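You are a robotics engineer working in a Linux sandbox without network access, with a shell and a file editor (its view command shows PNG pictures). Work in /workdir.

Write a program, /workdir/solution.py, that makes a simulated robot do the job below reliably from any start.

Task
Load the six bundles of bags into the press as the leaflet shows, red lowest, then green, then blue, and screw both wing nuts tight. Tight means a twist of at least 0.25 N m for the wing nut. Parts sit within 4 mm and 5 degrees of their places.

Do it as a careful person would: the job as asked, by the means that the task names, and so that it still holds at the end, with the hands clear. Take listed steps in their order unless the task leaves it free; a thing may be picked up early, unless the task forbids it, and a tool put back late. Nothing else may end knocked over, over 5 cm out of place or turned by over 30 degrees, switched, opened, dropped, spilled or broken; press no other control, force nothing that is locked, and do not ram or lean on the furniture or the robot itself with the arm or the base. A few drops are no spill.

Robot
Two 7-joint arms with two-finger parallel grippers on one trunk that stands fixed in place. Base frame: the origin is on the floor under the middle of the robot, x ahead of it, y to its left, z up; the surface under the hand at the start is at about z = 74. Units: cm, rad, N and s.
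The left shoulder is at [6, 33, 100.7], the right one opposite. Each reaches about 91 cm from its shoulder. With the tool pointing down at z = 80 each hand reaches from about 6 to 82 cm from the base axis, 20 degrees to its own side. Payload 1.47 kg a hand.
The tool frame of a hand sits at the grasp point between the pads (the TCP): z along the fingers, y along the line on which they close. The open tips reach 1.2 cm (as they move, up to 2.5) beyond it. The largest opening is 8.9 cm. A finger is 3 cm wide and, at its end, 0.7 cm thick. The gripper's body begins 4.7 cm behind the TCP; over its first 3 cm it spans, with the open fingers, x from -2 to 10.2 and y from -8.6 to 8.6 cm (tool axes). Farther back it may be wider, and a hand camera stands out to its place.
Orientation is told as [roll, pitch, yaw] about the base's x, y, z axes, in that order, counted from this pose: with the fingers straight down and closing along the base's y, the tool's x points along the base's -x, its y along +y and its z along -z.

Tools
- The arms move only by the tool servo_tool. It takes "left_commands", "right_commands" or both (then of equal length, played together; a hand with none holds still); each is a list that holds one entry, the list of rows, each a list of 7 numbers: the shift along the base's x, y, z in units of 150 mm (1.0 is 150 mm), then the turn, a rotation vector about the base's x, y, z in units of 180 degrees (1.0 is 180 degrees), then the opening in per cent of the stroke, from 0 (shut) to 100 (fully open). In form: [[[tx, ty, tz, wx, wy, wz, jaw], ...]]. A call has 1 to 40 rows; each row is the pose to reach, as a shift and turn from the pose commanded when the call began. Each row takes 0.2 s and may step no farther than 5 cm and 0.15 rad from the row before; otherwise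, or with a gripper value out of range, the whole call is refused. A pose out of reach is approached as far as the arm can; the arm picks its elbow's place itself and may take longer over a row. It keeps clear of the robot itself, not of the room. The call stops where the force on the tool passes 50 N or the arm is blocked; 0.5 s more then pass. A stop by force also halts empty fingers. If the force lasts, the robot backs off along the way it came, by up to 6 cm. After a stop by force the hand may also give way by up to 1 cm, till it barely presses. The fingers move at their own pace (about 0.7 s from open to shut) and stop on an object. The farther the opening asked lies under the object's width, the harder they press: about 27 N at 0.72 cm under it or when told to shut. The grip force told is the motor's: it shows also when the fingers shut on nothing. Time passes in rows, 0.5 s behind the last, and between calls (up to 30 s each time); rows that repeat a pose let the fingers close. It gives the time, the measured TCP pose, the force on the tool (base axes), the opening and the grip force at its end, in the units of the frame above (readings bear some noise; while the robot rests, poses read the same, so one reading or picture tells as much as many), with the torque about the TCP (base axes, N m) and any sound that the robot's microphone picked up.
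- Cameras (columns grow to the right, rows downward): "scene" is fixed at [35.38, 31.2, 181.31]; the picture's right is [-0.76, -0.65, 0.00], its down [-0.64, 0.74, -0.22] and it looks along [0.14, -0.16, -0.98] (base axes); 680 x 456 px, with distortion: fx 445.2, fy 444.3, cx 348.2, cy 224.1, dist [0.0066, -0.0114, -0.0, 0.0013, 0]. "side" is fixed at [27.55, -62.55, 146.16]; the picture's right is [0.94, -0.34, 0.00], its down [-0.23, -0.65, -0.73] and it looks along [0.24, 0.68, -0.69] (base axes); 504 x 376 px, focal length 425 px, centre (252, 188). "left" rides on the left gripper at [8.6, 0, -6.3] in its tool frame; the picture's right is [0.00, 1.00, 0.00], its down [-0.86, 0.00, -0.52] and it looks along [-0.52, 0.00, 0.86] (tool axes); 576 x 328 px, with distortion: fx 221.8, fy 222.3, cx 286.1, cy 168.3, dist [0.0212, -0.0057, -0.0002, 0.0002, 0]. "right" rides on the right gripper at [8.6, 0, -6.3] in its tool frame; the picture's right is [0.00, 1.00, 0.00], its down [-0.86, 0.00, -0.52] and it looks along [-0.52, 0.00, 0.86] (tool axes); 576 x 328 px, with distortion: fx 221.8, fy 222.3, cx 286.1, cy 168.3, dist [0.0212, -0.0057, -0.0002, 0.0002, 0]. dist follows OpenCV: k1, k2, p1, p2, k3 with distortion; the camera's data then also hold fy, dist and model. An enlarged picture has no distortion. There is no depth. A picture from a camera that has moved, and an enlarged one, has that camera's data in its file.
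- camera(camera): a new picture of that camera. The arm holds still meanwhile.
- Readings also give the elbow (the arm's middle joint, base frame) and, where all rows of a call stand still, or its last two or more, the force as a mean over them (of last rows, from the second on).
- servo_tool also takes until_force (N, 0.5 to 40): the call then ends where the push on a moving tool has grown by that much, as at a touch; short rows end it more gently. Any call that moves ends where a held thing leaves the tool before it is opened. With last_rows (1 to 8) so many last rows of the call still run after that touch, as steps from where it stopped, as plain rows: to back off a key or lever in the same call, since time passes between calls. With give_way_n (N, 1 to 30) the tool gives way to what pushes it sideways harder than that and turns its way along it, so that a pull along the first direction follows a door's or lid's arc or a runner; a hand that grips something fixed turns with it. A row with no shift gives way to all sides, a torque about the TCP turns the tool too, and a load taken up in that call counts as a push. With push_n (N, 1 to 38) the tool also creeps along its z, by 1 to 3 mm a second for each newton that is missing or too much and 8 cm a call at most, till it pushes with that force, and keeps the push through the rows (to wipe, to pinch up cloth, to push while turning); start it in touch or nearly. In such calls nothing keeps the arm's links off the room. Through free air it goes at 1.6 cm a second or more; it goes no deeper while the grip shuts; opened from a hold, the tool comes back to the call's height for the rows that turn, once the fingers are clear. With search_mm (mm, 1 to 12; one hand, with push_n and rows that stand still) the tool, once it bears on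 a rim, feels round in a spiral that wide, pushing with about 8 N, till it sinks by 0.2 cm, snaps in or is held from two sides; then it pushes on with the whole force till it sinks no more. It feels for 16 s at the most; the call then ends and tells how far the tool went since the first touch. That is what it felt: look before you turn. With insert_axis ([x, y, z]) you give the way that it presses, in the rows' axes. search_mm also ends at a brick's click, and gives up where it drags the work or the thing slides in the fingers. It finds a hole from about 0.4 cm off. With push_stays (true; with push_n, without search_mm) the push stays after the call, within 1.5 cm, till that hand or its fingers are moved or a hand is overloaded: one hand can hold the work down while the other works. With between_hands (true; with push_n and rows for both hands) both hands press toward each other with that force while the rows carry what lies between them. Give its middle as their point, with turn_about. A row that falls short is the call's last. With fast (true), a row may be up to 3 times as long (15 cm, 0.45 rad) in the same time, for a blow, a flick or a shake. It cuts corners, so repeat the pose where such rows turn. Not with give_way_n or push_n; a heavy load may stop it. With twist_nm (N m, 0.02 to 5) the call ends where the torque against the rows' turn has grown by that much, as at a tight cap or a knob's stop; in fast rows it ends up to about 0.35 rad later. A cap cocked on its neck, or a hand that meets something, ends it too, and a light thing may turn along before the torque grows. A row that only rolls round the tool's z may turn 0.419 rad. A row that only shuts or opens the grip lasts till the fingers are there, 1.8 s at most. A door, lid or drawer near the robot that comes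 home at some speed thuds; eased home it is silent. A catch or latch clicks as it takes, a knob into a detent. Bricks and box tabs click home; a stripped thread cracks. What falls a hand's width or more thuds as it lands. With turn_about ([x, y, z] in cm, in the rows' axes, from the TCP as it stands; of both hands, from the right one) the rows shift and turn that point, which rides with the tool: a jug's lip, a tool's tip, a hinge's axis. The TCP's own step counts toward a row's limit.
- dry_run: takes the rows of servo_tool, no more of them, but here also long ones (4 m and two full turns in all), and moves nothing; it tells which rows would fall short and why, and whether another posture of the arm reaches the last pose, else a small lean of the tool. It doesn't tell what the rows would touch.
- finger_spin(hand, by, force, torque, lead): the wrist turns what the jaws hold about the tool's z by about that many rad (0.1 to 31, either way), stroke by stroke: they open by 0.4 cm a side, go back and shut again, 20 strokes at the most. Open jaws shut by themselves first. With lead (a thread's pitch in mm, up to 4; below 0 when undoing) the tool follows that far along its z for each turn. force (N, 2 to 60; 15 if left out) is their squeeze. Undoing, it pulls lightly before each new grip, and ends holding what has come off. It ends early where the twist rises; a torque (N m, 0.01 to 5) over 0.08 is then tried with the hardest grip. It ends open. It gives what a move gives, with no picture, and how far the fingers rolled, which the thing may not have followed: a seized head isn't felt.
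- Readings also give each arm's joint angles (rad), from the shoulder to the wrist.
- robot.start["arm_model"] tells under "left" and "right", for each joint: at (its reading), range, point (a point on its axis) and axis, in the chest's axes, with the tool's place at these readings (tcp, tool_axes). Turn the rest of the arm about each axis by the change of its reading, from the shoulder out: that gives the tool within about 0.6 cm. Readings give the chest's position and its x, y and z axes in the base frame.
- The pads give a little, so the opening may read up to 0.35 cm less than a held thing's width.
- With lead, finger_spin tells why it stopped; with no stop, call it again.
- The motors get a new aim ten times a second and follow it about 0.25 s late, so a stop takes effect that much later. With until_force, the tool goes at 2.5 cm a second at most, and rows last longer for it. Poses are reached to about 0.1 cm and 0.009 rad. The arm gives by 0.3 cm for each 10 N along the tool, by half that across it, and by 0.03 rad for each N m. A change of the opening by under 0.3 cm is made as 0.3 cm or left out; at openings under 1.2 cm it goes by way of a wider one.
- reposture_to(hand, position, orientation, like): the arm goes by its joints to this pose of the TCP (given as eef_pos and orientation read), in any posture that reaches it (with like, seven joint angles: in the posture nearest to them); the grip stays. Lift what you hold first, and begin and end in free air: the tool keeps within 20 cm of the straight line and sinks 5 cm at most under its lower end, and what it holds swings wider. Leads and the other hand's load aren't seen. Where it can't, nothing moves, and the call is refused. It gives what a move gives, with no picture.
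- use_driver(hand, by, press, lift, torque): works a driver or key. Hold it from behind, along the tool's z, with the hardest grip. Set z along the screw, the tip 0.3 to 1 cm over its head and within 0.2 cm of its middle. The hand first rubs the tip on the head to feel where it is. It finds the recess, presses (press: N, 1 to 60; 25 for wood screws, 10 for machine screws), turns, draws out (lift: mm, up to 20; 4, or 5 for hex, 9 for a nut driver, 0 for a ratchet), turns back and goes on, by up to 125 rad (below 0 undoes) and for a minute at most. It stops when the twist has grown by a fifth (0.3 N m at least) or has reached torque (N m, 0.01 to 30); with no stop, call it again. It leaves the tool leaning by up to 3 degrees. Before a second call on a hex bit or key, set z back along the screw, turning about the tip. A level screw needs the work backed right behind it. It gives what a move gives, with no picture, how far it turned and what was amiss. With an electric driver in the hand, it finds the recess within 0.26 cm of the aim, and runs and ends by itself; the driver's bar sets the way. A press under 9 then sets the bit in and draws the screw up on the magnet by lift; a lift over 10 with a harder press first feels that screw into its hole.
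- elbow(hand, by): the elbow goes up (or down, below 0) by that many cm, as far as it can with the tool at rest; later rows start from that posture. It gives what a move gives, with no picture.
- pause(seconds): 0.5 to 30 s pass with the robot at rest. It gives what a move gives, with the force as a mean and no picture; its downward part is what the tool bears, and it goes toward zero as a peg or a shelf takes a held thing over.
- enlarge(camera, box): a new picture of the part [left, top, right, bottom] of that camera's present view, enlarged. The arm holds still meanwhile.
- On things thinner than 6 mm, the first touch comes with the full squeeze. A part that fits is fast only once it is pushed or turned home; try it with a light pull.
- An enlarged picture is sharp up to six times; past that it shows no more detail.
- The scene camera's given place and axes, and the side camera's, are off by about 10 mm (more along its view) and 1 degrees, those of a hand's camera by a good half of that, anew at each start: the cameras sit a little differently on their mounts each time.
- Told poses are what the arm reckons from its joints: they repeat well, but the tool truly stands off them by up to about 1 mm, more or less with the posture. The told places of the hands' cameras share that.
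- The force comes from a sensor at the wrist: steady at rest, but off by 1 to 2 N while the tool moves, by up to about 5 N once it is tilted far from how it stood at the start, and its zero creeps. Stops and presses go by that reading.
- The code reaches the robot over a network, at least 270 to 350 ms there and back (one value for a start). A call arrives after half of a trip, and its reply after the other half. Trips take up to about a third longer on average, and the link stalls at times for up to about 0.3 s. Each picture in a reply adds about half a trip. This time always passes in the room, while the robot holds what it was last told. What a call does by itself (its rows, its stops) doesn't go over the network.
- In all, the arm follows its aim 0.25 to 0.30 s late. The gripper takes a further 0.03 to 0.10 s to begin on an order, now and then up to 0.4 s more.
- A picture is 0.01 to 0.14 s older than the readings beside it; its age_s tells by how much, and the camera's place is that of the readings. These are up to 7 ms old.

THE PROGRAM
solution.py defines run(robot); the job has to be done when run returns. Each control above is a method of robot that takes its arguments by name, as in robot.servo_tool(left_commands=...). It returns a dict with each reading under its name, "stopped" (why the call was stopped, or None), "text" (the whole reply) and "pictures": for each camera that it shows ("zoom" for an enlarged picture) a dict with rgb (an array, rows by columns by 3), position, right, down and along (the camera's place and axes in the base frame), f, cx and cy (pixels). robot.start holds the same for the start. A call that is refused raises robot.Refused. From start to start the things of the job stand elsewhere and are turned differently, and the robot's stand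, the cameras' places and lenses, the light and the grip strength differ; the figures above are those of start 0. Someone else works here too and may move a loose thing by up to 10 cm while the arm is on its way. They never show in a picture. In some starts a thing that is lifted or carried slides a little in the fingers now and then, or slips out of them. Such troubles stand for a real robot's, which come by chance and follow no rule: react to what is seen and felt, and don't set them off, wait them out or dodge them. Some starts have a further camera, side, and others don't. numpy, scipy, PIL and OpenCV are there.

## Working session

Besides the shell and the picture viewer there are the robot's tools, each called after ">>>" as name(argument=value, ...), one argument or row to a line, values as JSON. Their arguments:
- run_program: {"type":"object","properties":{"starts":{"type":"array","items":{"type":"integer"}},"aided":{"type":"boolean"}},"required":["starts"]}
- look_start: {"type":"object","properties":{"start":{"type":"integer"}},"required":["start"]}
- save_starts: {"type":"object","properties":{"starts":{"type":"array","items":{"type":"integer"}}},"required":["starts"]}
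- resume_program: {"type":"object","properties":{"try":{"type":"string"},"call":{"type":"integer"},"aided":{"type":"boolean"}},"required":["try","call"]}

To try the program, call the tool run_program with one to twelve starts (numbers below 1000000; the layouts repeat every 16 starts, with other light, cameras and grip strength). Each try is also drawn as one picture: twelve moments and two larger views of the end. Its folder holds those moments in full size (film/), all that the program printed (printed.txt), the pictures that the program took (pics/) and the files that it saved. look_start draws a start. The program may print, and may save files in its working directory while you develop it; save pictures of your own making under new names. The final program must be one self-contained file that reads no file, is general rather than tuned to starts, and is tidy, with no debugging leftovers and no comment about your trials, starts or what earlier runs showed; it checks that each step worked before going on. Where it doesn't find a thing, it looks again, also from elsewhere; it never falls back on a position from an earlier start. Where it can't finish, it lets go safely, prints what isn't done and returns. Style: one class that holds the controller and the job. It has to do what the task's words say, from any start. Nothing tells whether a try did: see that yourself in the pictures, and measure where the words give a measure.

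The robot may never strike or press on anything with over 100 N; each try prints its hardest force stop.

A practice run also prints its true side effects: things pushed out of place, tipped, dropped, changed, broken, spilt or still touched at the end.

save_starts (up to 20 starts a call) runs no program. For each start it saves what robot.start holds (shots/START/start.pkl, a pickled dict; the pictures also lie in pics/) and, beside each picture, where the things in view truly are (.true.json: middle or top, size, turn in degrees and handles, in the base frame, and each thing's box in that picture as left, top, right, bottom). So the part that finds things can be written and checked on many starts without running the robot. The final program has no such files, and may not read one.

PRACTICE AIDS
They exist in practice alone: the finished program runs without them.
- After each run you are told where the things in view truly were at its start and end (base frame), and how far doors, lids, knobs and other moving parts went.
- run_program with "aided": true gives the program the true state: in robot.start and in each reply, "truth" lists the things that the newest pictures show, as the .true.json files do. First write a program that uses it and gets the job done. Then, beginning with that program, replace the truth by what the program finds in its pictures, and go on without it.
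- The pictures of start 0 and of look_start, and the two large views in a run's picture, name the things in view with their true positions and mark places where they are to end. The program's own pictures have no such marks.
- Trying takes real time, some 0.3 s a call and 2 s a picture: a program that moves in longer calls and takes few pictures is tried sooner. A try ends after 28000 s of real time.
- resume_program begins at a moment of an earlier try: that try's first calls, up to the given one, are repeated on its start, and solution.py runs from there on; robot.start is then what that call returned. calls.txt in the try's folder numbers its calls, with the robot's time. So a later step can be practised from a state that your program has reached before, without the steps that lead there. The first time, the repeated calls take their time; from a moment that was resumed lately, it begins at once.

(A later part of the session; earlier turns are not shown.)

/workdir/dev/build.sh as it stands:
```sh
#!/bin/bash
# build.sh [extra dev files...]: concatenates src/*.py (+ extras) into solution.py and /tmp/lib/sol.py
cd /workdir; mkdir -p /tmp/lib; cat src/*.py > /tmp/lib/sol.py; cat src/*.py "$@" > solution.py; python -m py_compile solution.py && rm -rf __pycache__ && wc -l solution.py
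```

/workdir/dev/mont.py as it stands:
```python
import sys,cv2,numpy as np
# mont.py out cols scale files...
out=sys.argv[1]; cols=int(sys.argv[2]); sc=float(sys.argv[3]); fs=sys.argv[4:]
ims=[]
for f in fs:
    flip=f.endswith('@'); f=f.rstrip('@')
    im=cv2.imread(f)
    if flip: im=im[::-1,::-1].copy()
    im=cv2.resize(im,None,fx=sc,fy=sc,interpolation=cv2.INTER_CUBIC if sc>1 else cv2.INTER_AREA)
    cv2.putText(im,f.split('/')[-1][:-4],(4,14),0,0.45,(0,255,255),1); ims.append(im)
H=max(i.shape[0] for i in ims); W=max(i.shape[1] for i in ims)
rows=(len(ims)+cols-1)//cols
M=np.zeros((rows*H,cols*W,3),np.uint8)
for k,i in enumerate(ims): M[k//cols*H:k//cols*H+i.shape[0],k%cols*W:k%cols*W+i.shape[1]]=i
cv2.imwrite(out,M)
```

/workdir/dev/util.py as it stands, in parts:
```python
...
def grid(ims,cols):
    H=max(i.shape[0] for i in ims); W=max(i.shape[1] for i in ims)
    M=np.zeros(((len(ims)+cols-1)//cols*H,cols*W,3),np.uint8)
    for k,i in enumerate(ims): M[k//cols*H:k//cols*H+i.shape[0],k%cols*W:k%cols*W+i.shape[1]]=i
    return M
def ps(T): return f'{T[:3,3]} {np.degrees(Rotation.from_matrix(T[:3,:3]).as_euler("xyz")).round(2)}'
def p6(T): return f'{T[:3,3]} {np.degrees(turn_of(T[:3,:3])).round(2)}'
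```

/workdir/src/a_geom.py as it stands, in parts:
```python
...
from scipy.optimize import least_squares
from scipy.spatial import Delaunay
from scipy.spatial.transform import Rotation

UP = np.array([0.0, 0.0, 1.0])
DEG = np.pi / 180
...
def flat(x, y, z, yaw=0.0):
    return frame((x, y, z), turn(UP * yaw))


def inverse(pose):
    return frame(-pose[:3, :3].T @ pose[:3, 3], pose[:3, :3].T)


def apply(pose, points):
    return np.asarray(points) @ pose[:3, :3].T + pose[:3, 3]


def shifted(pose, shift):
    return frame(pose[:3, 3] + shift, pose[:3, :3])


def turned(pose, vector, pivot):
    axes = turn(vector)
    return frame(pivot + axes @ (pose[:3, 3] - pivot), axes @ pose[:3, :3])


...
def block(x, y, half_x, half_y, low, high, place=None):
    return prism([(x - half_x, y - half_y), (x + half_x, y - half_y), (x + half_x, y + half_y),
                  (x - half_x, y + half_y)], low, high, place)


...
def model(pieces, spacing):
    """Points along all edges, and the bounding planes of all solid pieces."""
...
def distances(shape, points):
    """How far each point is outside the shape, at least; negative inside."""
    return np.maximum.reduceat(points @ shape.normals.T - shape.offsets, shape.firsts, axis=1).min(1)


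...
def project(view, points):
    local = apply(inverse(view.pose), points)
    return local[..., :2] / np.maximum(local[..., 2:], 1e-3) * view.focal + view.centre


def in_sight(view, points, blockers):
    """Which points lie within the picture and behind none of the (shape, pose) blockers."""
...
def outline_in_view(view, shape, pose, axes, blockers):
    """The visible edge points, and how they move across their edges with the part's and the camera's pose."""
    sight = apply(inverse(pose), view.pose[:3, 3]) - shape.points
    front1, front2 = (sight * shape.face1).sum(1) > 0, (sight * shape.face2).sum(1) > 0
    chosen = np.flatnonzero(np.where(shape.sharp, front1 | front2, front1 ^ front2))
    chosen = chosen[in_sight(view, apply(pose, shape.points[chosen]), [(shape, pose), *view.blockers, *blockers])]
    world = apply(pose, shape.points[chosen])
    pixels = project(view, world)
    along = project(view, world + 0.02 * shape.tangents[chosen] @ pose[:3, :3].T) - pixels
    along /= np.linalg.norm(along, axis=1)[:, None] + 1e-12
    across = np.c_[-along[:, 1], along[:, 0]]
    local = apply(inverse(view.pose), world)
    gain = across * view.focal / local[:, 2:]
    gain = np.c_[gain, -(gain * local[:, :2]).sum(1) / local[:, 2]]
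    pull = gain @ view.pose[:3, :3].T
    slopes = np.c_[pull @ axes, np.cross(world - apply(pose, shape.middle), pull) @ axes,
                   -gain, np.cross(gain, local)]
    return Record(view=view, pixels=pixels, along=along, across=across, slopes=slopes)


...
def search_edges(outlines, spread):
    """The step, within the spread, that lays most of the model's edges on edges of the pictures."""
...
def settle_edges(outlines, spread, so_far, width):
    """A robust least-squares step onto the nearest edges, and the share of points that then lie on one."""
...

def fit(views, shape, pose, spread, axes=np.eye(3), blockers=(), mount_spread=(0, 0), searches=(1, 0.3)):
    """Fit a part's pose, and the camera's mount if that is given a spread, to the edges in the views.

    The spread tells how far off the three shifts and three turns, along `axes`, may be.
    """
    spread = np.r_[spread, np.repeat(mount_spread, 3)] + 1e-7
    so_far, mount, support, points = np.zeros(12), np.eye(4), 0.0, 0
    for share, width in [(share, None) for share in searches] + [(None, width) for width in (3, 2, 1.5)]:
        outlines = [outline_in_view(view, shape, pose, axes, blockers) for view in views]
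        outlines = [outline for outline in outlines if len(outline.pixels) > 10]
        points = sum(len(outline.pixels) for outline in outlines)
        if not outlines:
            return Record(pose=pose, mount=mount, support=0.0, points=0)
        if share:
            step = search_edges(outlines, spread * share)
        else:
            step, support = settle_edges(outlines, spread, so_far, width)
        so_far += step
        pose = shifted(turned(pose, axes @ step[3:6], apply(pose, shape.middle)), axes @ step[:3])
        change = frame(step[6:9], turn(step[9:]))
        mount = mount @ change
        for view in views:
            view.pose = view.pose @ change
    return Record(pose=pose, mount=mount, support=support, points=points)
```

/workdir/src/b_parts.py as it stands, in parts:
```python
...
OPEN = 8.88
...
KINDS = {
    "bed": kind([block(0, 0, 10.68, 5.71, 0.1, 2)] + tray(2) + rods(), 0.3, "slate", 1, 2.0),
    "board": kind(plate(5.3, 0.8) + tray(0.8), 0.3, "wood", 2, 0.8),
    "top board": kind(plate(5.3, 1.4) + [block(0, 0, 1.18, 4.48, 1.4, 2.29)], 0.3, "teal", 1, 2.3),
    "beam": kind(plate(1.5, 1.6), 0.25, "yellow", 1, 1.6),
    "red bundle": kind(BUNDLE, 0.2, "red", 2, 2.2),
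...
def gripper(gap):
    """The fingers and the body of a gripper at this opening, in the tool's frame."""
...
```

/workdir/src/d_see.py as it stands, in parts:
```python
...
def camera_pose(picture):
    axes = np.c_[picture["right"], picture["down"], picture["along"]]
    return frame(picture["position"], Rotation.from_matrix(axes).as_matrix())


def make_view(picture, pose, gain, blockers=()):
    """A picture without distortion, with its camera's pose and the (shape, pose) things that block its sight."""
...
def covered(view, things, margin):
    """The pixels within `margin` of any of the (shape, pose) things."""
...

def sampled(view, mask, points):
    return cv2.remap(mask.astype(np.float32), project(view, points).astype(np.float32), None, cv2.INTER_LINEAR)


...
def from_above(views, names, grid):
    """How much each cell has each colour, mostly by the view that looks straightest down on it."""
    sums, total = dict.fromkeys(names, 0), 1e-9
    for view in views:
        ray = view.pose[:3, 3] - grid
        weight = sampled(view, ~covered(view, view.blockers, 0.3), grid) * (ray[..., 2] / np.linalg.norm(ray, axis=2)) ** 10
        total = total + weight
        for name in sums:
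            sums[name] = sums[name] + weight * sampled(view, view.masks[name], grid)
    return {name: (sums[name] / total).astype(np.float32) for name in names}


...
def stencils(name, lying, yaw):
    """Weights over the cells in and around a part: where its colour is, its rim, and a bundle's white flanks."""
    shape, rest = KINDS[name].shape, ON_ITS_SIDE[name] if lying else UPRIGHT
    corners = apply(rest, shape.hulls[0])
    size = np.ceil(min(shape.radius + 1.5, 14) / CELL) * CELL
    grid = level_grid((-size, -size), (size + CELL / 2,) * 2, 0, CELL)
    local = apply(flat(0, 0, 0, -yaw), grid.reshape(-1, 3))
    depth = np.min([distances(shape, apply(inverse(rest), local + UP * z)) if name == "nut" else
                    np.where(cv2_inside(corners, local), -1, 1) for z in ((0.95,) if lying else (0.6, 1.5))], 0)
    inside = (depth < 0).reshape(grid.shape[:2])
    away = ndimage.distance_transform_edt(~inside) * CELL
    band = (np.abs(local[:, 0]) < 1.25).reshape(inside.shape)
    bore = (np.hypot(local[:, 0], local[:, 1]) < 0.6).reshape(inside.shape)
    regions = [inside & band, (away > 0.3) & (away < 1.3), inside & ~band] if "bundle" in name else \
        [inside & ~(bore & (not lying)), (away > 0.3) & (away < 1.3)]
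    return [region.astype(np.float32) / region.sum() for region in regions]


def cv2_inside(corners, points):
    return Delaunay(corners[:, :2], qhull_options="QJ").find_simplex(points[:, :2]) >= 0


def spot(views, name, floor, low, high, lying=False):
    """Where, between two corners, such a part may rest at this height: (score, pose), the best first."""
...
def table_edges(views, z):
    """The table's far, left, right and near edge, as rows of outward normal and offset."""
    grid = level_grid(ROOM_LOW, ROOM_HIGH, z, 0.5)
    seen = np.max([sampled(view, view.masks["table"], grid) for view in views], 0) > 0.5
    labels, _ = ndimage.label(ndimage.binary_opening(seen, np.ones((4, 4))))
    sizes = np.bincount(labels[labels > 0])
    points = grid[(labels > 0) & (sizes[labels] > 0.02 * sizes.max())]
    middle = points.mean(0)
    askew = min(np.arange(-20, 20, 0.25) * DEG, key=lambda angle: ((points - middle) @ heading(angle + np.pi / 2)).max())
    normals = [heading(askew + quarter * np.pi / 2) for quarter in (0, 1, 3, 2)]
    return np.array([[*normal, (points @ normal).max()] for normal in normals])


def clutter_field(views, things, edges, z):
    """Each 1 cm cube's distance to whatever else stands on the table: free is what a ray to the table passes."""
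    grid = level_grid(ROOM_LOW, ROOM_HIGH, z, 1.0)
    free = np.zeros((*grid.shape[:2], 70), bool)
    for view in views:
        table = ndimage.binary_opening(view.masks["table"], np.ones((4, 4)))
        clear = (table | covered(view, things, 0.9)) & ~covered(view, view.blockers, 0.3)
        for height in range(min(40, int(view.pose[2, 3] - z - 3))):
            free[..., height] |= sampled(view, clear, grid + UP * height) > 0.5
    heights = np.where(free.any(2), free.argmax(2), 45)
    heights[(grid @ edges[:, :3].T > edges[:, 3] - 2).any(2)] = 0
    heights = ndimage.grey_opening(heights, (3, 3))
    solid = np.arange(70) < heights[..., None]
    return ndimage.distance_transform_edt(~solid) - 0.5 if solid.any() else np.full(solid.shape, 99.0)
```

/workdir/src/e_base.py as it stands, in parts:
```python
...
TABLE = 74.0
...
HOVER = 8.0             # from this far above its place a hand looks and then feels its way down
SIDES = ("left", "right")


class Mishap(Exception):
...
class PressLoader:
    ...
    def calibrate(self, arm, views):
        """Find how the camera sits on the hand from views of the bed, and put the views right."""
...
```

```bash
cd /workdir && ls start0/pics shots/0 shots/0/pics runs runs/008_start16; python dev/mont.py /tmp/m0.png 2 1 start0/pics/000_scene.png start0/pics/000_side.png start0/pics/000_left.png start0/pics/000_right.png; cat dev/g1.py; python - <<'E'
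import json,glob
f=sorted(glob.glob('/workdir/shots/0/pics/*scene*.true.json'))[0]
print(open(f).read()[:3000])
E
```

```text
runs:
002_start0
003_start0
004_start0
005_start2
006_start2
007_start2
008_start16
008_start17
008_start18
008_start19
009_start14
010_start14

runs/008_start16:
calls.txt
data.pkl
film
film.png
pics
printed.txt
solution.py

shots/0:
pics
start.pkl

shots/0/pics:
000_left.json
000_left.png
000_left.true.json
000_right.json
000_right.png
000_right.true.json
000_scene.json
000_scene.png
000_scene.true.json
000_side.json
000_side.png
000_side.true.json

start0/pics:
000_left.json
000_left.png
000_right.json
000_right.png
000_scene.json
000_scene.png
000_side.json
000_side.png

import pickle,json
def run(robot):
    S=robot.start; ch={s:joint_chain(S,s) for s in('left','right')}; log=[]; truth=list(S.get('truth') or [])
    def go(s,T):
        q,ok=postures(ch[s],T[None]); 
        if not ok[0] or not np.isfinite(strain(ch[s],q)[0]): print('unreach',s,T[:3,3],q); return False
        try: r=robot.reposture_to(hand=s,position=T[:3,3].tolist(),orientation=Rotation.from_matrix(T[:3,:3]@HAND_DOWN).as_euler('xyz').tolist(),like=q[0].tolist())
        except robot.Refused as e: print('refused',e); return False
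        if r['stopped'] or abs(np.array(r[s+'_joint angles'])-q[0]).max()>.25: print(s,r['stopped'],q,r[s+'_joint angles'])
        return True
    def shot(s,name):
        r=robot.camera(camera=s); log.append((name,s,r['pictures'][s],{k:v for k,v in r.items() if k not in('pictures','text')})); truth.extend(r.get('truth') or [])
    def park(s):
        sh=ch[s].points[0]; go(s,frame((27,sh[1]*1.1,110),tool_axes(0)))
    park('right'); park('left'); shot('scene','scene')
    for s,spots in(('left',[(46,30,122),(78,38,113),(72,10,114)]),('right',[(46,-18,122),(78,-34,113),(72,-8,114)])):
        sh=ch[s].points[0]
        for k,c in enumerate(spots):
            R=tool_axes(bearing(np.array(c)-sh),31*DEG)
            if go(s,frame(np.array(c)-R@[8.6,0,-6.3],R)): shot(s,f'survey{k}')
        bed=[t for t in truth if t['name']=='press bed'][-1]['centre']; out=np.array(bed)-sh; out[2]=0; d=np.linalg.norm(out); out/=d
        p=sh+out*min(d,64); p[2]=103
        for k,a in enumerate((-140,-50,50,140)):
            if go(s,frame(p,tool_axes(bearing(out)+a*DEG))): shot(s,f'calib{k}')
        park(s)
    pickle.dump(dict(log=log,truth=truth,start={k:v for k,v in S.items()}),open('data.pkl','wb'))
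{"time_s": 0.0, "things": [{"name": "press bed", "centre": [63.4, 10.9, 83.1], "size": [21.5, 11.5, 18.2], "yaw": -85.0, "tilt": 0, "foot_top_z": [74.0, 92.2], "box": [270, 128, 360, 232]}, {"name": "red banded bundle", "centre": [62.8, 47.6, 75.1], "size": [5.0, 9.5, 2.2], "yaw": 90.0, "tilt": 0, "foot_top_z": [74.0, 76.2], "box": [191, 278, 237, 321]}, {"name": "red banded bundle", "centre": [59.4, -16.8, 75.1], "size": [5.0, 9.5, 2.2], "yaw": 83.0, "tilt": 0, "foot_top_z": [74.0, 76.2], "box": [380, 97, 419, 137]}, {"name": "press board", "centre": [43.3, 35.3, 74.8], "size": [21.0, 10.6, 1.7], "yaw": 105.0, "tilt": 0, "foot_top_z": [74.0, 75.7], "box": [270, 265, 329, 366]}, {"name": "green banded bundle", "centre": [60.2, -7.4, 75.1], "size": [5.0, 9.5, 2.2], "yaw": -109.0, "tilt": 0, "foot_top_z": [74.0, 76.2], "box": [356, 120, 391, 161]}, {"name": "green banded bundle", "centre": [59.5, 36.5, 75.1], "size": [5.0, 9.5, 2.2], "yaw": -46.0, "tilt": 0, "foot_top_z": [74.0, 76.2], "box": [236, 260, 277, 284]}, {"name": "press board", "centre": [36.0, -20.0, 74.8], "size": [21.0, 10.6, 1.7], "yaw": 129.0, "tilt": 0, "foot_top_z": [74.0, 75.7], "box": [457, 126, 502, 207]}, {"name": "blue banded bundle", "centre": [63.6, 26.4, 75.1], "size": [5.0, 9.5, 2.2], "yaw": -93.0, "tilt": 0, "foot_top_z": [74.0, 76.2], "box": [251, 209, 294, 251]}, {"name": "blue banded bundle", "centre": [67.3, -26.2, 75.1], "size": [5.0, 9.5, 2.2], "yaw": 0.0, "tilt": 0, "foot_top_z": [74.0, 76.2], "box": [380, 54, 418, 94]}, {"name": "top board", "centre": [40.8, 10.2, 75.1], "size": [21.0, 10.6, 2.3], "yaw": -126.0, "tilt": 0, "foot_top_z": [74.0, 76.3], "box": [385, 211, 435, 257]}, {"name": "press beam", "centre": [74.3, 35.8, 74.8], "size": [21.0, 3.0, 1.6], "yaw": -92.0, "tilt": 0, "foot_top_z":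 [74.0, 75.6], "box": [178, 196, 250, 267]}, {"name": "rubber buffer", "centre": [73.9, 17.6, 74.9], "size": [2.6, 2.6, 1.8], "yaw": 142.0, "tilt": 0, "foot_top_z": [74.0, 75.8], "box": [261, 172, 272, 184]}, {"name": "rubber buffer", "centre": [73.7, 8.2, 74.9], "size": [2.6, 2.6, 1.8], "yaw": 12.0, "tilt": 0, "foot_top_z": [74.0, 75.8], "box": [287, 146, 298, 158]}, {"name": "washer", "centre": [74.6, -6.3, 75.9], "size": [3.0, 3.0, 0.3], "yaw": -90.0, "tilt": 0, "foot_top_z": [75.8, 76.1], "box": [322, 103, 333, 113]}, {"name": "washer", "centre": [74.6, -12.3, 75.9], "size": [3.0, 3.0, 0.3], "yaw": -90.0, "tilt": 0, "foot_top_z": [75.8, 76.1], "box": [337, 86, 349, 98]}, {"name": "wing nut", "centre": [84.9, -7.7, 74.9], "size": [4.9, 1.9, 2.4], "yaw": 64.0, "tilt": 90, "foot_top_z": [74.0, 75.9], "box": [292, 75, 310, 89]}]}
```

View /tmp/m0.png

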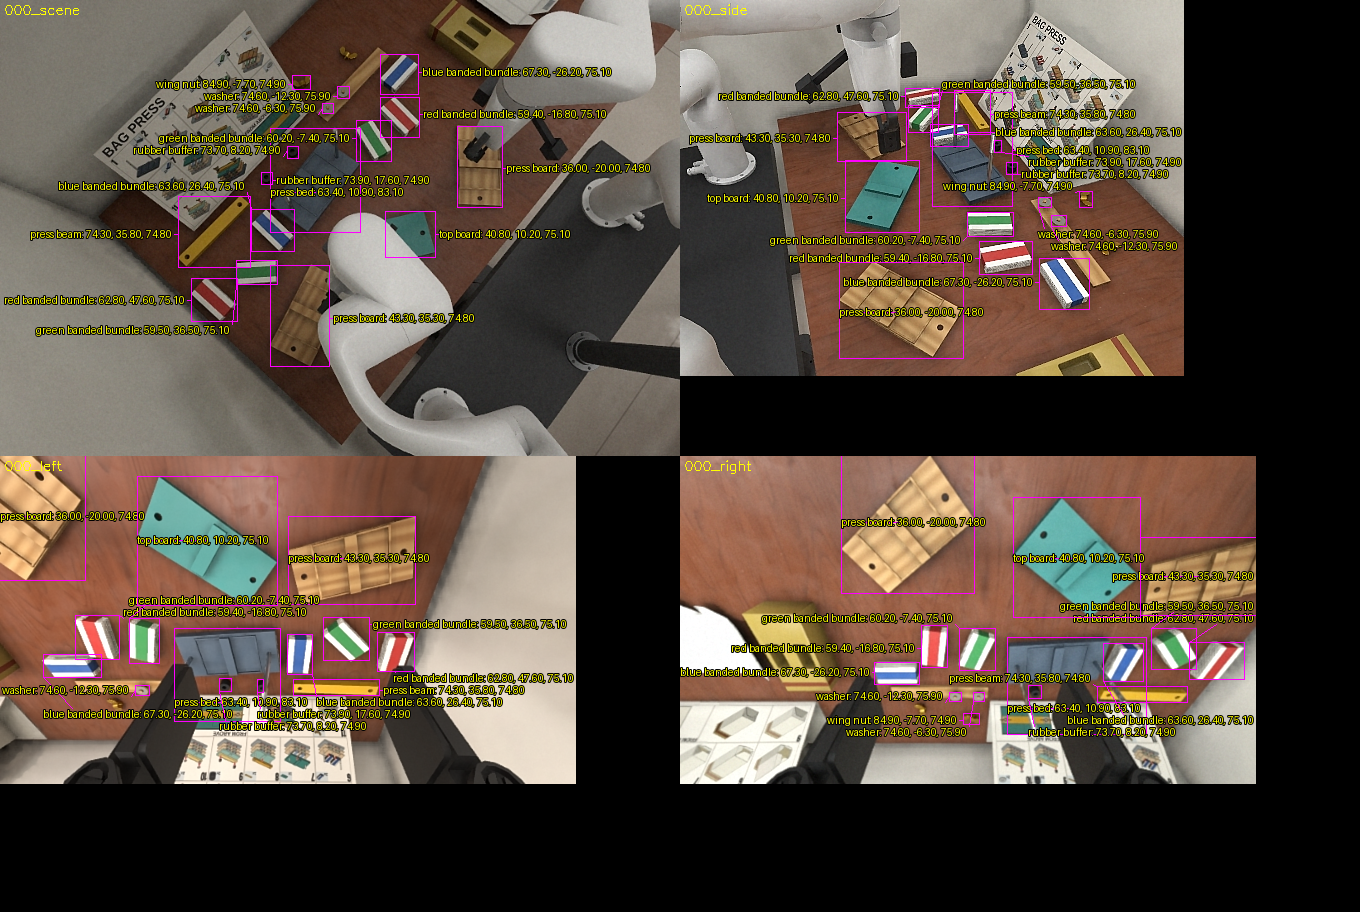

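```bash
cd /workdir && python - <<'E'
import re
p='src/d_see.py'; s=open(p).read()
s=s.replace('''def sampled(view, mask, points):
    return cv2.remap(mask.astype(np.float32), project(view, points).astype(np.float32), None, cv2.INTER_LINEAR)
''','''def sampled(mask, pixels):
    return cv2.remap(mask.astype(np.float32), pixels.astype(np.float32), None, cv2.INTER_LINEAR)
''')
s=s.replace('''        ray = view.pose[:3, 3] - grid
        weight = sampled(view, ~covered(view, view.blockers, 0.3), grid) * (ray[..., 2] / np.linalg.norm(ray, axis=2)) ** 10
        total = total + weight
        for name in sums:
            sums[name] = sums[name] + weight * sampled(view, view.masks[name], grid)''','''        ray, pixels = view.pose[:3, 3] - grid, project(view, grid)
        weight = sampled(~covered(view, view.blockers, 0.3), pixels) * (ray[..., 2] ** 2 / (ray ** 2).sum(2)) ** 5
        total = total + weight
        for name in sums:
            sums[name] = sums[name] + weight * sampled(view.masks[name], pixels)''')
s=s.replace('sampled(view, view.masks["table"], grid)','sampled(view.masks["table"], project(view, grid))')
s=s.replace('sampled(view, clear, grid + UP * height)','sampled(clear, project(view, grid + UP * height))')
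s=s.replace('''    depth = np.min([distances(shape, apply(inverse(rest), local + UP * z)) if name == "nut" else
                    np.where(cv2_inside(corners, local), -1, 1) for z in ((0.95,) if lying else (0.6, 1.5))], 0)
    inside = (depth < 0).reshape(grid.shape[:2])
''','''    heights = (0.95,) if lying else (0.2, 0.6, 1.5)
    depth = np.min([distances(shape, apply(inverse(rest), local + UP * z)) for z in heights], 0)
    inside = (depth < 0).reshape(grid.shape[:2])
''')
s=s.replace('''    corners = apply(rest, shape.hulls[0])
    size''','''    size''')
s=s.replace('''def cv2_inside(corners, points):
    return Delaunay(corners[:, :2], qhull_options="QJ").find_simplex(points[:, :2]) >= 0


''','')
open(p,'w').write(s)
p='src/a_geom.py'; s=open(p).read()
s=s.replace('from scipy.spatial import Delaunay\n','')
s=s.replace('''    slopes = np.c_[pull @ axes, np.cross(world - apply(pose, shape.middle), pull) @ axes,
                   -gain, np.cross(gain, local)]''','''    slopes = np.c_[pull @ axes, np.cross(world - apply(pose, shape.middle), pull) @ axes]''')
s=s.replace("with the part's and the camera's pose","with the part's pose")
i=s.index('def fit(')
s=s[:i]+'''def fit(views, shape, pose, spread, axes=np.eye(3), blockers=(), searches=(1, 0.3)):
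    """Fit a part's pose to the edges in the views. Its support is the share of its edges that are found.

    The spread tells how far off the three shifts and three turns, along `axes`, may be.
    """
    spread, so_far, support, points = np.array(spread, float), np.zeros(6), 0.0, 0
    for share, width in [(share, None) for share in searches] + [(None, width) for width in (3, 2, 1.5)]:
        outlines = [outline_in_view(view, shape, pose, axes, blockers) for view in views]
        outlines = [outline for outline in outlines if len(outline.pixels) > 10]
        points = sum(len(outline.pixels) for outline in outlines)
        if not outlines:
            return Record(pose=pose, support=0.0, points=0)
        if share:
            step = search_edges(outlines, spread * share)
        else:
            step, support = settle_edges(outlines, spread, so_far, width)
        so_far += step
        pose = shifted(turned(pose, axes @ step[3:], apply(pose, shape.middle)), axes @ step[:3])
    return Record(pose=pose, support=support, points=points)
'''
open(p,'w').write(s)
p='src/e_base.py'; s=open(p).read()
s=s.replace('''SIDES = ("left", "right")
''','''SIDES = ("left", "right")
SWINGS = {"left": (0, -0.5, -1, 0.5, 1), "right": (0, -0.6, 0.6)}       # rolls of the upper arm to choose from
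''')
open(p,'w').write(s)
E
dev/build.sh
cat > dev/s1.py <<'E'
from util import *
NAMES={'press bed':'bed','press board':'board','top board':'top board','press beam':'beam','red banded bundle':'red bundle','green banded bundle':'green bundle','blue banded bundle':'blue bundle','rubber buffer':'buffer','washer':'washer','wing nut':'nut'}
for st in (16,17,18,19):
    D=pickle.load(open(f'/workdir/runs/008_start{st}/data.pkl','rb'))
    class R: start=D['start']
    P=PressLoader(R)
    allv=[]
    for arm in P.arms:
        views=[]
        for name,side,pic,rep in D['log']:
            if side==arm.side:
                cam=camera_pose(pic); views.append(make_view(pic,cam,arm.gain,[(gripper(OPEN).in_view,cam@inverse(arm.mount))]))
        t=time.time()
        if P.bed is None:
            b=spot(views[:1],'bed',TABLE,(25,-70),(100,70)); print([(round(s,2),ps(p)) for s,p in b],time.time()-t)
            P.bed=Record(name='bed',pose=b[0][1])
        m=arm.mount
        try: P.calibrate(arm,views)
        except Mishap as e: print(e)
        print(st,arm.side,len(views),p6(inverse(m)@arm.mount),ps(P.bed.pose),time.time()-t)
        allv+=views
    print([t for t in D['truth'] if t['name']=='press bed'][-1])
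    pickle.dump((allv,D['truth']),open(f'/tmp/v{st}.pkl','wb'))
E
cd dev && python s1.py
```

```text
937 solution.py
[(0.95, '[63.25 11.25 74.  ] [ 0.  0. 95.]'), (0.31, '[42. 11. 74.] [ 0.  0. 55.]')] 1.5800492763519287
16 left 7 [ 0.278 -0.128 -0.115] [-0.24 -0.15 -0.09] [63.427 11.164 74.   ] [ 0.    0.   94.44] 6.159331798553467
16 right 7 [-0.558  0.126  0.921] [0.38 0.42 0.39] [63.35  10.865 74.   ] [ 0.    0.   94.56] 4.47687029838562
{'name': 'press bed', 'centre': [63.4, 10.9, 83.1], 'size': [21.5, 11.5, 18.2], 'yaw': -85.0, 'tilt': 0, 'foot_top_z': [74.0, 92.2]}
[(0.82, '[65.   3.5 74. ] [ 0.  0. 90.]'), (0.38, '[43.5  12.75 74.  ] [0. 0. 0.]')] 0.7854671478271484
17 left 7 [ 0.02  -0.599 -0.166] [-0.07  0.91  0.17] [64.521  4.088 74.   ] [ 0.    0.   89.98] 4.936967611312866
17 right 7 [-0.605  0.38  -0.106] [ 0.03  1.02 -0.24] [64.274  4.237 74.   ] [ 0.    0.   90.16] 4.170073509216309
{'name': 'press bed', 'centre': [64.5, 4.2, 83.1], 'size': [21.5, 11.5, 18.2], 'yaw': -90.0, 'tilt': 0, 'foot_top_z': [74.0, 92.2]}
[(0.93, '[64.5 14.  74. ] [ 0.  0. 85.]'), (0.25, '[66.25 29.25 74.  ] [ 0.  0. 85.]')] 0.7837247848510742
18 left 7 [-0.811  0.249  0.443] [-0.57 -0.33 -0.25] [63.883 15.494 74.   ] [ 0.    0.   82.81] 4.706876516342163
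18 right 7 [ 0.263 -0.486  1.181] [ 0.32 -0.03 -0.09] [63.852 15.708 74.   ] [ 0.    0.   82.59] 3.9786899089813232
{'name': 'press bed', 'centre': [63.9, 15.6, 83.1], 'size': [21.5, 11.5, 18.2], 'yaw': -97.0, 'tilt': 0, 'foot_top_z': [74.0, 92.2]}
[(0.9, '[63.   1.5 74. ] [ 0.  0. 85.]'), (0.54, '[49.5   5.75 74.  ] [ 0.  0. 90.]')] 0.7970998287200928
19 left 7 [ 0.054 -0.251 -1.204] [ 0.28 -0.1  -0.53] [64.18   1.013 74.   ] [ 0.    0.   86.52] 4.990427255630493
19 right 7 [ 0.092 -0.977  0.671] [ 0.01 -0.33  0.26] [63.925  1.244 74.   ] [ 0.    0.   86.66] 4.149066209793091
{'name': 'press bed', 'centre': [64.1, 1.1, 83.1], 'size': [21.5, 11.5, 18.2], 'yaw': -93.0, 'tilt': 0, 'foot_top_z': [74.0, 92.2]}
```

```bash
cd /workdir && cat >> dev/util.py <<'E'
NAMES={'press bed':'bed','press board':'board','top board':'top board','press beam':'beam','red banded bundle':'red bundle','green banded bundle':'green bundle','blue banded bundle':'blue bundle','rubber buffer':'buffer','washer':'washer','wing nut':'nut'}
E
cat > dev/s2.py <<'E'
from util import *
for st in map(int,sys.argv[1:]):
    views,truth=pickle.load(open(f'/tmp/v{st}.pkl','rb'))
    print('== start',st)
    for name in KINDS:
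        if name=='bed': continue
        tr=np.array([t['centre'] for t in truth if NAMES.get(t['name'])==name]).reshape(-1,3)
        t0=time.time(); floor=TABLE+(1.8 if name=='washer' else 0)
        c=spot(views,name,floor,(20,-70),(100,65),name=='nut'); t1=time.time()
        out=[]
        for sc,pose in c:
            sh=KINDS[name].shape; mid=apply(pose,sh.middle)
            vs=sorted([v for v in views if in_sight(v,mid[None],v.blockers)[0]],key=lambda v:np.linalg.norm(v.pose[:3,3]-mid))[:3]
            f=fit(vs,sh,pose,[.35,.35,.15,.3*DEG,.3*DEG,(3 if sh.radius>4 else 12)*DEG])
            m=apply(f.pose,sh.middle)
            d=np.linalg.norm(tr[:,:2]-m[:2],axis=1).min() if len(tr) else -1
            out.append(f'{sc:.2f}/{f.support:.2f}/{f.points} ({m[0]:.0f},{m[1]:.0f}) d={d:.2f}')
        print(f'{name:13s} {t1-t0:.1f}s {time.time()-t1:.1f}s',' | '.join(out))
E
cd dev && python s2.py 16 17 18 19
```

```text
== start 16
board         1.2s 1.1s 0.96/0.82/2176 (43,36) d=0.25 | 0.94/0.77/2717 (36,-20) d=0.20 | 0.64/0.41/2560 (58,-45) d=33.20 | 0.36/0.30/2558 (74,-18) d=38.49 | 0.28/0.39/2514 (53,-55) d=38.61 | 0.28/0.41/1994 (63,-56) d=45.18
top board     1.0s 0.1s 0.88/0.75/1255 (41,10) d=0.08
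beam          0.9s 0.8s 0.86/0.98/757 (74,36) d=0.25 | 0.50/0.61/1005 (59,-41) d=78.31 | 0.40/0.38/1092 (75,48) d=11.78 | 0.39/0.42/983 (74,25) d=11.00 | 0.31/0.41/952 (47,-41) d=81.27 | 0.29/0.27/1092 (77,46) d=10.74
red bundle    1.2s 0.3s 0.88/0.88/1218 (63,48) d=0.26 | 0.82/0.94/1078 (59,-17) d=0.13
green bundle  1.2s 0.3s 0.83/0.74/1024 (60,-7) d=0.08 | 0.80/0.94/1121 (60,37) d=0.29
blue bundle   1.2s 0.3s 0.92/0.96/1142 (67,-26) d=0.11 | 0.80/0.75/1090 (64,27) d=0.34
strip         1.1s 0.7s 0.68/0.72/815 (75,-19) d=-1.00 | 0.56/0.62/699 (46,38) d=-1.00 | 0.56/0.56/840 (40,33) d=-1.00 | 0.54/0.64/810 (34,-23) d=-1.00 | 0.54/0.53/797 (61,-42) d=-1.00 | 0.54/0.76/825 (38,-17) d=-1.00
buffer        0.2s 0.4s 0.80/0.99/379 (74,18) d=0.25 | 0.80/0.81/378 (74,8) d=0.28 | 0.38/0.32/381 (98,42) d=34.59 | 0.36/0.46/376 (63,21) d=11.15 | 0.35/0.41/383 (90,52) d=37.96 | 0.35/0.34/383 (98,46) d=37.13
washer        0.2s 0.4s 0.92/0.92/318 (75,-12) d=0.04 | 0.91/0.89/314 (75,-6) d=0.09 | 0.55/0.51/319 (79,-2) d=6.73 | 0.52/0.46/320 (56,-14) d=18.43 | 0.52/0.55/322 (59,45) d=53.78 | 0.52/0.47/296 (63,-15) d=12.22
nut           0.9s 0.8s 0.76/0.85/738 (81,-22) d=14.66 | 0.74/0.81/740 (85,-8) d=0.13 | 0.61/0.48/750 (75,45) d=53.81 | 0.50/0.50/634 (57,-52) d=52.33 | 0.49/0.58/773 (73,27) d=36.63 | 0.44/0.26/738 (74,39) d=47.90
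== start 17
board         1.0s 1.1s 0.94/0.90/2581 (37,-17) d=0.17 | 0.92/0.83/2402 (42,35) d=0.17 | 0.62/0.40/2404 (58,-50) d=39.22 | 0.35/0.25/2586 (75,-22) d=37.36 | 0.31/0.39/2608 (52,-60) d=45.40 | 0.27/0.38/1952 (63,-61) d=51.24
top board     1.0s 0.2s 0.89/0.85/1192 (43,14) d=0.26
beam          1.0s 0.8s 0.84/0.76/1084 (74,28) d=0.08 | 0.48/0.57/1063 (60,-46) d=76.02 | 0.41/0.33/935 (74,40) d=11.41 | 0.39/0.38/814 (74,16) d=11.98 | 0.31/0.42/896 (48,-47) d=79.63 | 0.28/0.31/1000 (72,40) d=11.87
red bundle    1.2s 0.3s 0.87/0.90/1035 (84,-29) d=0.18 | 0.83/0.95/943 (62,36) d=0.11
green bundle  1.2s 0.3s 0.89/0.76/892 (75,8) d=0.05 | 0.80/0.91/1091 (64,26) d=0.06
blue bundle   1.2s 0.3s 0.84/0.92/1218 (63,-34) d=0.11 | 0.84/0.92/1167 (63,44) d=0.13
strip         1.1s 0.9s 0.71/0.58/840 (74,-22) d=-1.00 | 0.54/0.69/654 (44,39) d=-1.00 | 0.54/0.58/834 (40,32) d=-1.00 | 0.54/0.68/810 (41,-15) d=-1.00 | 0.54/0.46/791 (60,-48) d=-1.00 | 0.53/0.63/785 (35,-20) d=-1.00
buffer        0.3s 0.5s 0.86/0.99/381 (62,-21) d=0.12 | 0.82/0.80/380 (47,0) d=0.29 | 0.38/0.45/377 (64,14) d=21.76 | 0.36/0.58/382 (42,46) d=46.04 | 0.35/0.55/382 (37,46) d=46.58 | 0.34/0.51/382 (97,47) d=68.27
washer        0.2s 0.4s 0.93/0.83/321 (75,-16) d=0.17 | 0.89/0.83/317 (75,-10) d=0.19 | 0.55/0.50/322 (59,34) d=46.88 | 0.54/0.56/303 (81,-16) d=6.14 | 0.49/0.50/321 (59,-31) d=21.30 | 0.48/0.43/320 (67,29) d=40.44
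nut           1.0s 0.9s 0.71/0.80/668 (55,-11) d=0.20 | 0.58/0.42/737 (58,-53) d=42.17 | 0.57/0.49/758 (75,19) d=35.81 | 0.54/0.81/736 (73,-37) d=32.09 | 0.53/0.43/737 (62,-53) d=42.78 | 0.51/0.50/736 (58,-57) d=46.83
== start 18
board         1.0s 1.0s 0.96/0.88/2633 (42,-14) d=0.16 | 0.95/0.82/2154 (42,45) d=0.16 | 0.59/0.42/2512 (58,-41) d=31.14 | 0.36/0.26/2636 (73,-12) d=31.83 | 0.25/0.29/1894 (27,47) d=14.98
top board     1.0s 0.2s 0.91/0.99/1325 (45,21) d=0.08
beam          1.0s 0.9s 0.90/0.84/993 (75,40) d=0.09 | 0.40/0.36/1086 (74,51) d=11.45 | 0.39/0.35/1026 (76,28) d=12.24 | 0.29/0.32/922 (73,40) d=2.47 | 0.29/0.36/1005 (72,49) d=9.29 | 0.27/0.28/968 (74,31) d=8.82
red bundle    1.2s 0.3s 0.88/0.97/1077 (88,-30) d=0.10 | 0.81/0.92/1083 (65,51) d=0.27
green bundle  1.2s 0.3s 0.82/0.92/1177 (60,-7) d=0.14 | 0.78/0.90/1218 (63,40) d=0.12
blue bundle   1.2s 0.3s 0.80/0.90/1185 (63,-21) d=0.12 | 0.77/0.88/1044 (65,31) d=0.16
strip         1.1s 0.8s 0.70/0.62/671 (73,-10) d=-1.00 | 0.56/0.57/720 (43,41) d=-1.00 | 0.55/0.60/752 (41,49) d=-1.00 | 0.55/0.76/734 (45,-13) d=-1.00 | 0.55/0.53/825 (38,-15) d=-1.00 | 0.43/0.40/801 (59,-42) d=-1.00
buffer        0.3s 0.5s 0.81/0.99/381 (75,22) d=0.07 | 0.80/0.97/378 (76,7) d=0.10 | 0.39/0.50/383 (98,-44) d=55.64 | 0.38/0.32/369 (70,25) d=5.94 | 0.36/0.35/382 (99,39) d=29.60 | 0.36/0.41/382 (98,50) d=36.23
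washer        0.2s 0.4s 0.94/0.98/287 (73,-6) d=0.06 | 0.93/0.99/318 (73,0) d=0.05 | 0.60/0.56/320 (81,-4) d=7.75 | 0.52/0.54/310 (69,51) d=50.75 | 0.51/0.52/321 (89,-26) d=25.12 | 0.50/0.50/320 (66,41) d=41.83
nut           1.0s 0.8s 0.61/0.79/760 (77,-27) d=39.04 | 0.60/0.45/650 (74,49) d=51.58 | 0.50/0.94/730 (52,3) d=0.08 | 0.50/0.25/730 (75,38) d=42.39 | 0.43/0.55/756 (75,30) d=36.60 | 0.41/0.38/761 (76,43) d=47.27
== start 19
board         1.0s 1.2s 0.96/0.86/2659 (37,-18) d=0.20 | 0.94/0.80/2265 (45,32) d=0.08 | 0.63/0.35/2716 (57,-51) d=38.76 | 0.36/0.40/2618 (78,-23) d=41.35 | 0.29/0.39/2456 (53,-60) d=44.86 | 0.26/0.19/2629 (39,19) d=14.65
top board     1.0s 0.1s 0.91/0.79/886 (51,4) d=0.24
beam          1.0s 0.8s 0.86/0.80/1092 (82,34) d=0.15 | 0.42/0.50/851 (59,-46) d=83.22 | 0.42/0.39/1009 (88,44) d=11.52 | 0.41/0.32/1057 (77,23) d=11.73 | 0.29/0.35/925 (75,26) d=10.30 | 0.29/0.31/1110 (89,42) d=10.37
red bundle    1.1s 0.3s 0.86/0.94/1151 (84,-41) d=0.17 | 0.84/0.86/1049 (64,42) d=0.19
green bundle  1.2s 0.2s 0.84/0.99/932 (56,-40) d=0.21 | 0.81/0.85/945 (63,33) d=0.21
blue bundle   1.1s 0.3s 0.79/0.77/1218 (60,-17) d=0.25 | 0.77/0.84/988 (68,22) d=0.13
strip         1.0s 0.7s 0.66/0.41/757 (74,-24) d=-1.00 | 0.56/0.54/749 (38,-15) d=-1.00 | 0.56/0.62/840 (38,-22) d=-1.00 | 0.55/0.56/742 (43,35) d=-1.00 | 0.55/0.60/667 (48,30) d=-1.00 | 0.54/0.26/648 (61,-49) d=-1.00
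buffer        0.2s 0.4s 0.82/0.76/381 (37,4) d=0.21 | 0.76/0.80/381 (60,18) d=0.06 | 0.37/0.24/381 (20,0) d=17.54 | 0.34/0.46/343 (64,11) d=8.44 | 0.33/0.37/382 (98,39) d=43.97 | 0.33/0.33/324 (36,46) d=36.99
washer        0.2s 0.3s 0.92/1.00/299 (74,-17) d=0.19 | 0.91/0.83/315 (74,-11) d=0.20 | 0.65/0.64/232 (52,-39) d=30.84 | 0.53/0.45/248 (70,19) d=31.06 | 0.52/0.55/308 (79,-19) d=4.92 | 0.51/0.47/320 (64,22) d=34.80
nut           0.9s 0.7s 0.79/0.77/717 (84,-29) d=25.27 | 0.73/0.51/781 (59,-56) d=25.90 | 0.69/0.85/760 (58,-30) d=0.20 | 0.65/0.32/788 (59,-51) d=21.31 | 0.61/0.57/753 (87,41) d=76.77 | 0.46/0.38/716 (81,29) d=62.64
```

```bash
cd /workdir/dev && cat > s3.py <<'E'
from util import *
ims=[]
for st,c in ((16,(75,-18,75)),(19,(74,-24,75))):
    views,truth=pickle.load(open(f'/tmp/v{st}.pkl','rb'))
    c=np.array(c,float)
    vs=sorted([v for v in views if in_sight(v,c[None],v.blockers)[0]],key=lambda v:np.linalg.norm(v.pose[:3,3]-c))[:3]
    for v in vs:
        u=project(v,c).astype(int); im=cv2.copyMakeBorder(v.rgb[:,:,::-1],110,110,110,110,0)[u[1]:u[1]+220,u[0]:u[0]+220]
        ims.append(cv2.resize(im,None,fx=2.2,fy=2.2,interpolation=cv2.INTER_CUBIC))
cv2.imwrite('/tmp/a.png',grid(ims,3))
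E
python s3.py; ls ../runs/005_start2/pics ../runs/006_start2/pics ../runs/007_start2/pics | head -80
```

```text
../runs/005_start2/pics:
000_left.json
000_left.png
000_right.json
000_right.png
000_scene.json
000_scene.png
000_side.json
000_side.png
008_zoom.json
008_zoom.png
009_zoom.json
009_zoom.png
010_zoom.json
010_zoom.png
011_zoom.json
011_zoom.png
014_zoom.json
014_zoom.png
015_zoom.json
015_zoom.png
016_zoom.json
016_zoom.png
017_zoom.json
017_zoom.png
019_zoom.json
019_zoom.png
021_zoom.json
021_zoom.png
023_zoom.json
023_zoom.png
024_zoom.json
024_zoom.png
027_zoom.json
027_zoom.png
028_zoom.json
028_zoom.png
032_zoom.json
032_zoom.png
033_zoom.json
033_zoom.png
037_zoom.json
037_zoom.png
038_zoom.json
038_zoom.png
043_zoom.json
043_zoom.png
045_zoom.json
045_zoom.png
048_zoom.json
048_zoom.png
050_zoom.json
050_zoom.png
053_zoom.json
053_zoom.png
059_zoom.json
059_zoom.png
061_zoom.json
061_zoom.png
064_zoom.json
064_zoom.png
069_zoom.json
069_zoom.png
071_zoom.json
071_zoom.png
076_zoom.json
076_zoom.png
077_zoom.json
077_zoom.png
080_zoom.json
080_zoom.png
081_zoom.json
081_zoom.png
083_zoom.json
083_zoom.png
086_zoom.json
086_zoom.png
091_zoom.json
091_zoom.png
092_zoom.json
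```

View /tmp/a.png

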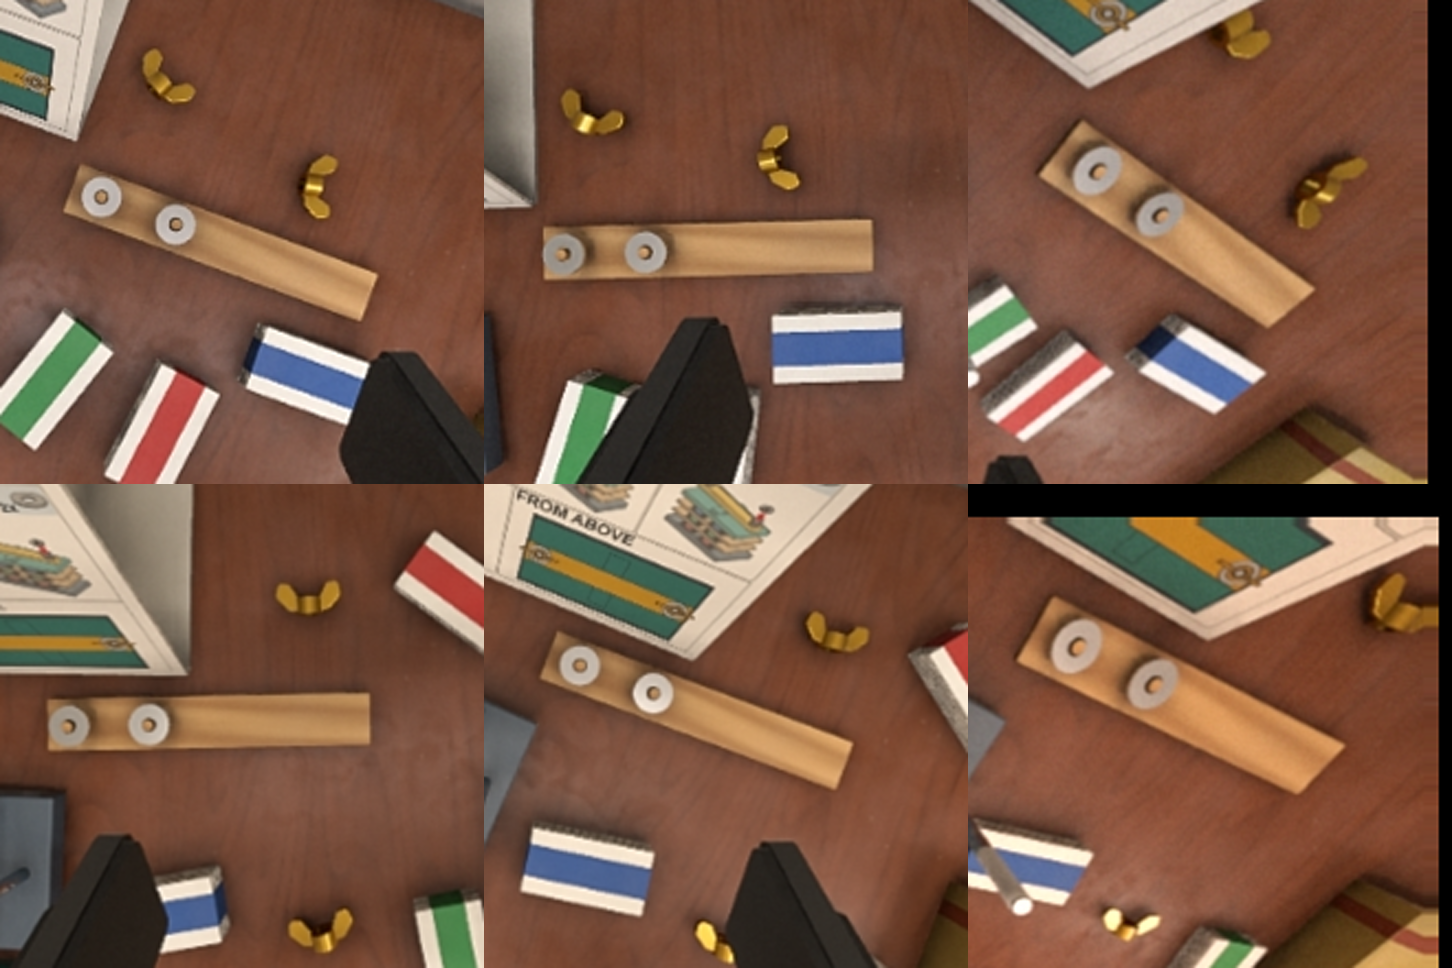

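```bash
cd /workdir/dev && cat > s4.py <<'E'
from util import *
for st,c in ((16,(75,-18,74)),(19,(74,-22,74)),(18,(73,-11,74))):
    views,truth=pickle.load(open(f'/tmp/v{st}.pkl','rb'))
    c=np.array(c,float); views=views[7:]
    vs=sorted([v for v in views if in_sight(v,c[None],v.blockers)[0]],key=lambda v:np.linalg.norm(v.pose[:3,3]-c))[:5]
    res=[]
    g=fit(vs,model([block(0,0,12.5,2,0,.5)],.3),flat(*c,np.pi/2),[.6,1,.05,.002,.002,.05]).pose
    for L in (12,12.25,12.5,12.75,13):
        for W in (1.9,2.0,2.1):
            for H in (.3,.5,.8):
                f=fit(vs,model([block(0,0,L,W,0,H)],.3),g,[.2,.2,.02,.002,.002,.02],searches=())
                res.append((round(f.support,3),L,W,H,f.pose[:2,3]))
    res.sort(key=lambda r:-r[0]); print(res[:5]); print([t['centre'] for t in truth if t['name']=='washer'][-2:])
E
python s4.py
```

```text
[(np.float64(0.951), 12.5, 1.9, 0.5, array([ 74.575, -16.39 ])), (np.float64(0.933), 12.5, 1.9, 0.3, array([ 74.605, -16.444])), (np.float64(0.923), 12.75, 1.9, 0.5, array([ 74.576, -16.641])), (np.float64(0.919), 12.5, 2.0, 0.3, array([ 74.549, -16.43 ])), (np.float64(0.915), 12.25, 1.9, 0.5, array([ 74.577, -16.609]))]
[[74.6, -6.3, 75.9], [74.6, -12.3, 75.9]]
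[(np.float64(0.96), 12.5, 2.0, 0.3, array([ 74.445, -21.256])), (np.float64(0.948), 12.5, 1.9, 0.5, array([ 74.48 , -21.225])), (np.float64(0.941), 12.5, 1.9, 0.3, array([ 74.484, -21.266])), (np.float64(0.934), 12.75, 2.0, 0.3, array([ 74.447, -21.495])), (np.float64(0.928), 12.75, 1.9, 0.5, array([ 74.479, -21.489]))]
[[74.6, -11.3, 75.9], [74.6, -17.3, 75.9]]
[(np.float64(0.925), 12.5, 1.9, 0.5, array([73.691, -9.887])), (np.float64(0.925), 12.5, 2.0, 0.3, array([73.655, -9.903])), (np.float64(0.914), 12.5, 1.9, 0.3, array([73.704, -9.908])), (np.float64(0.899), 12, 1.9, 0.5, array([ 73.715, -10.331])), (np.float64(0.888), 12.75, 2.0, 0.3, array([73.643, -9.665]))]
[[73.1, 0.0, 75.9], [73.4, -6.0, 75.9]]
```

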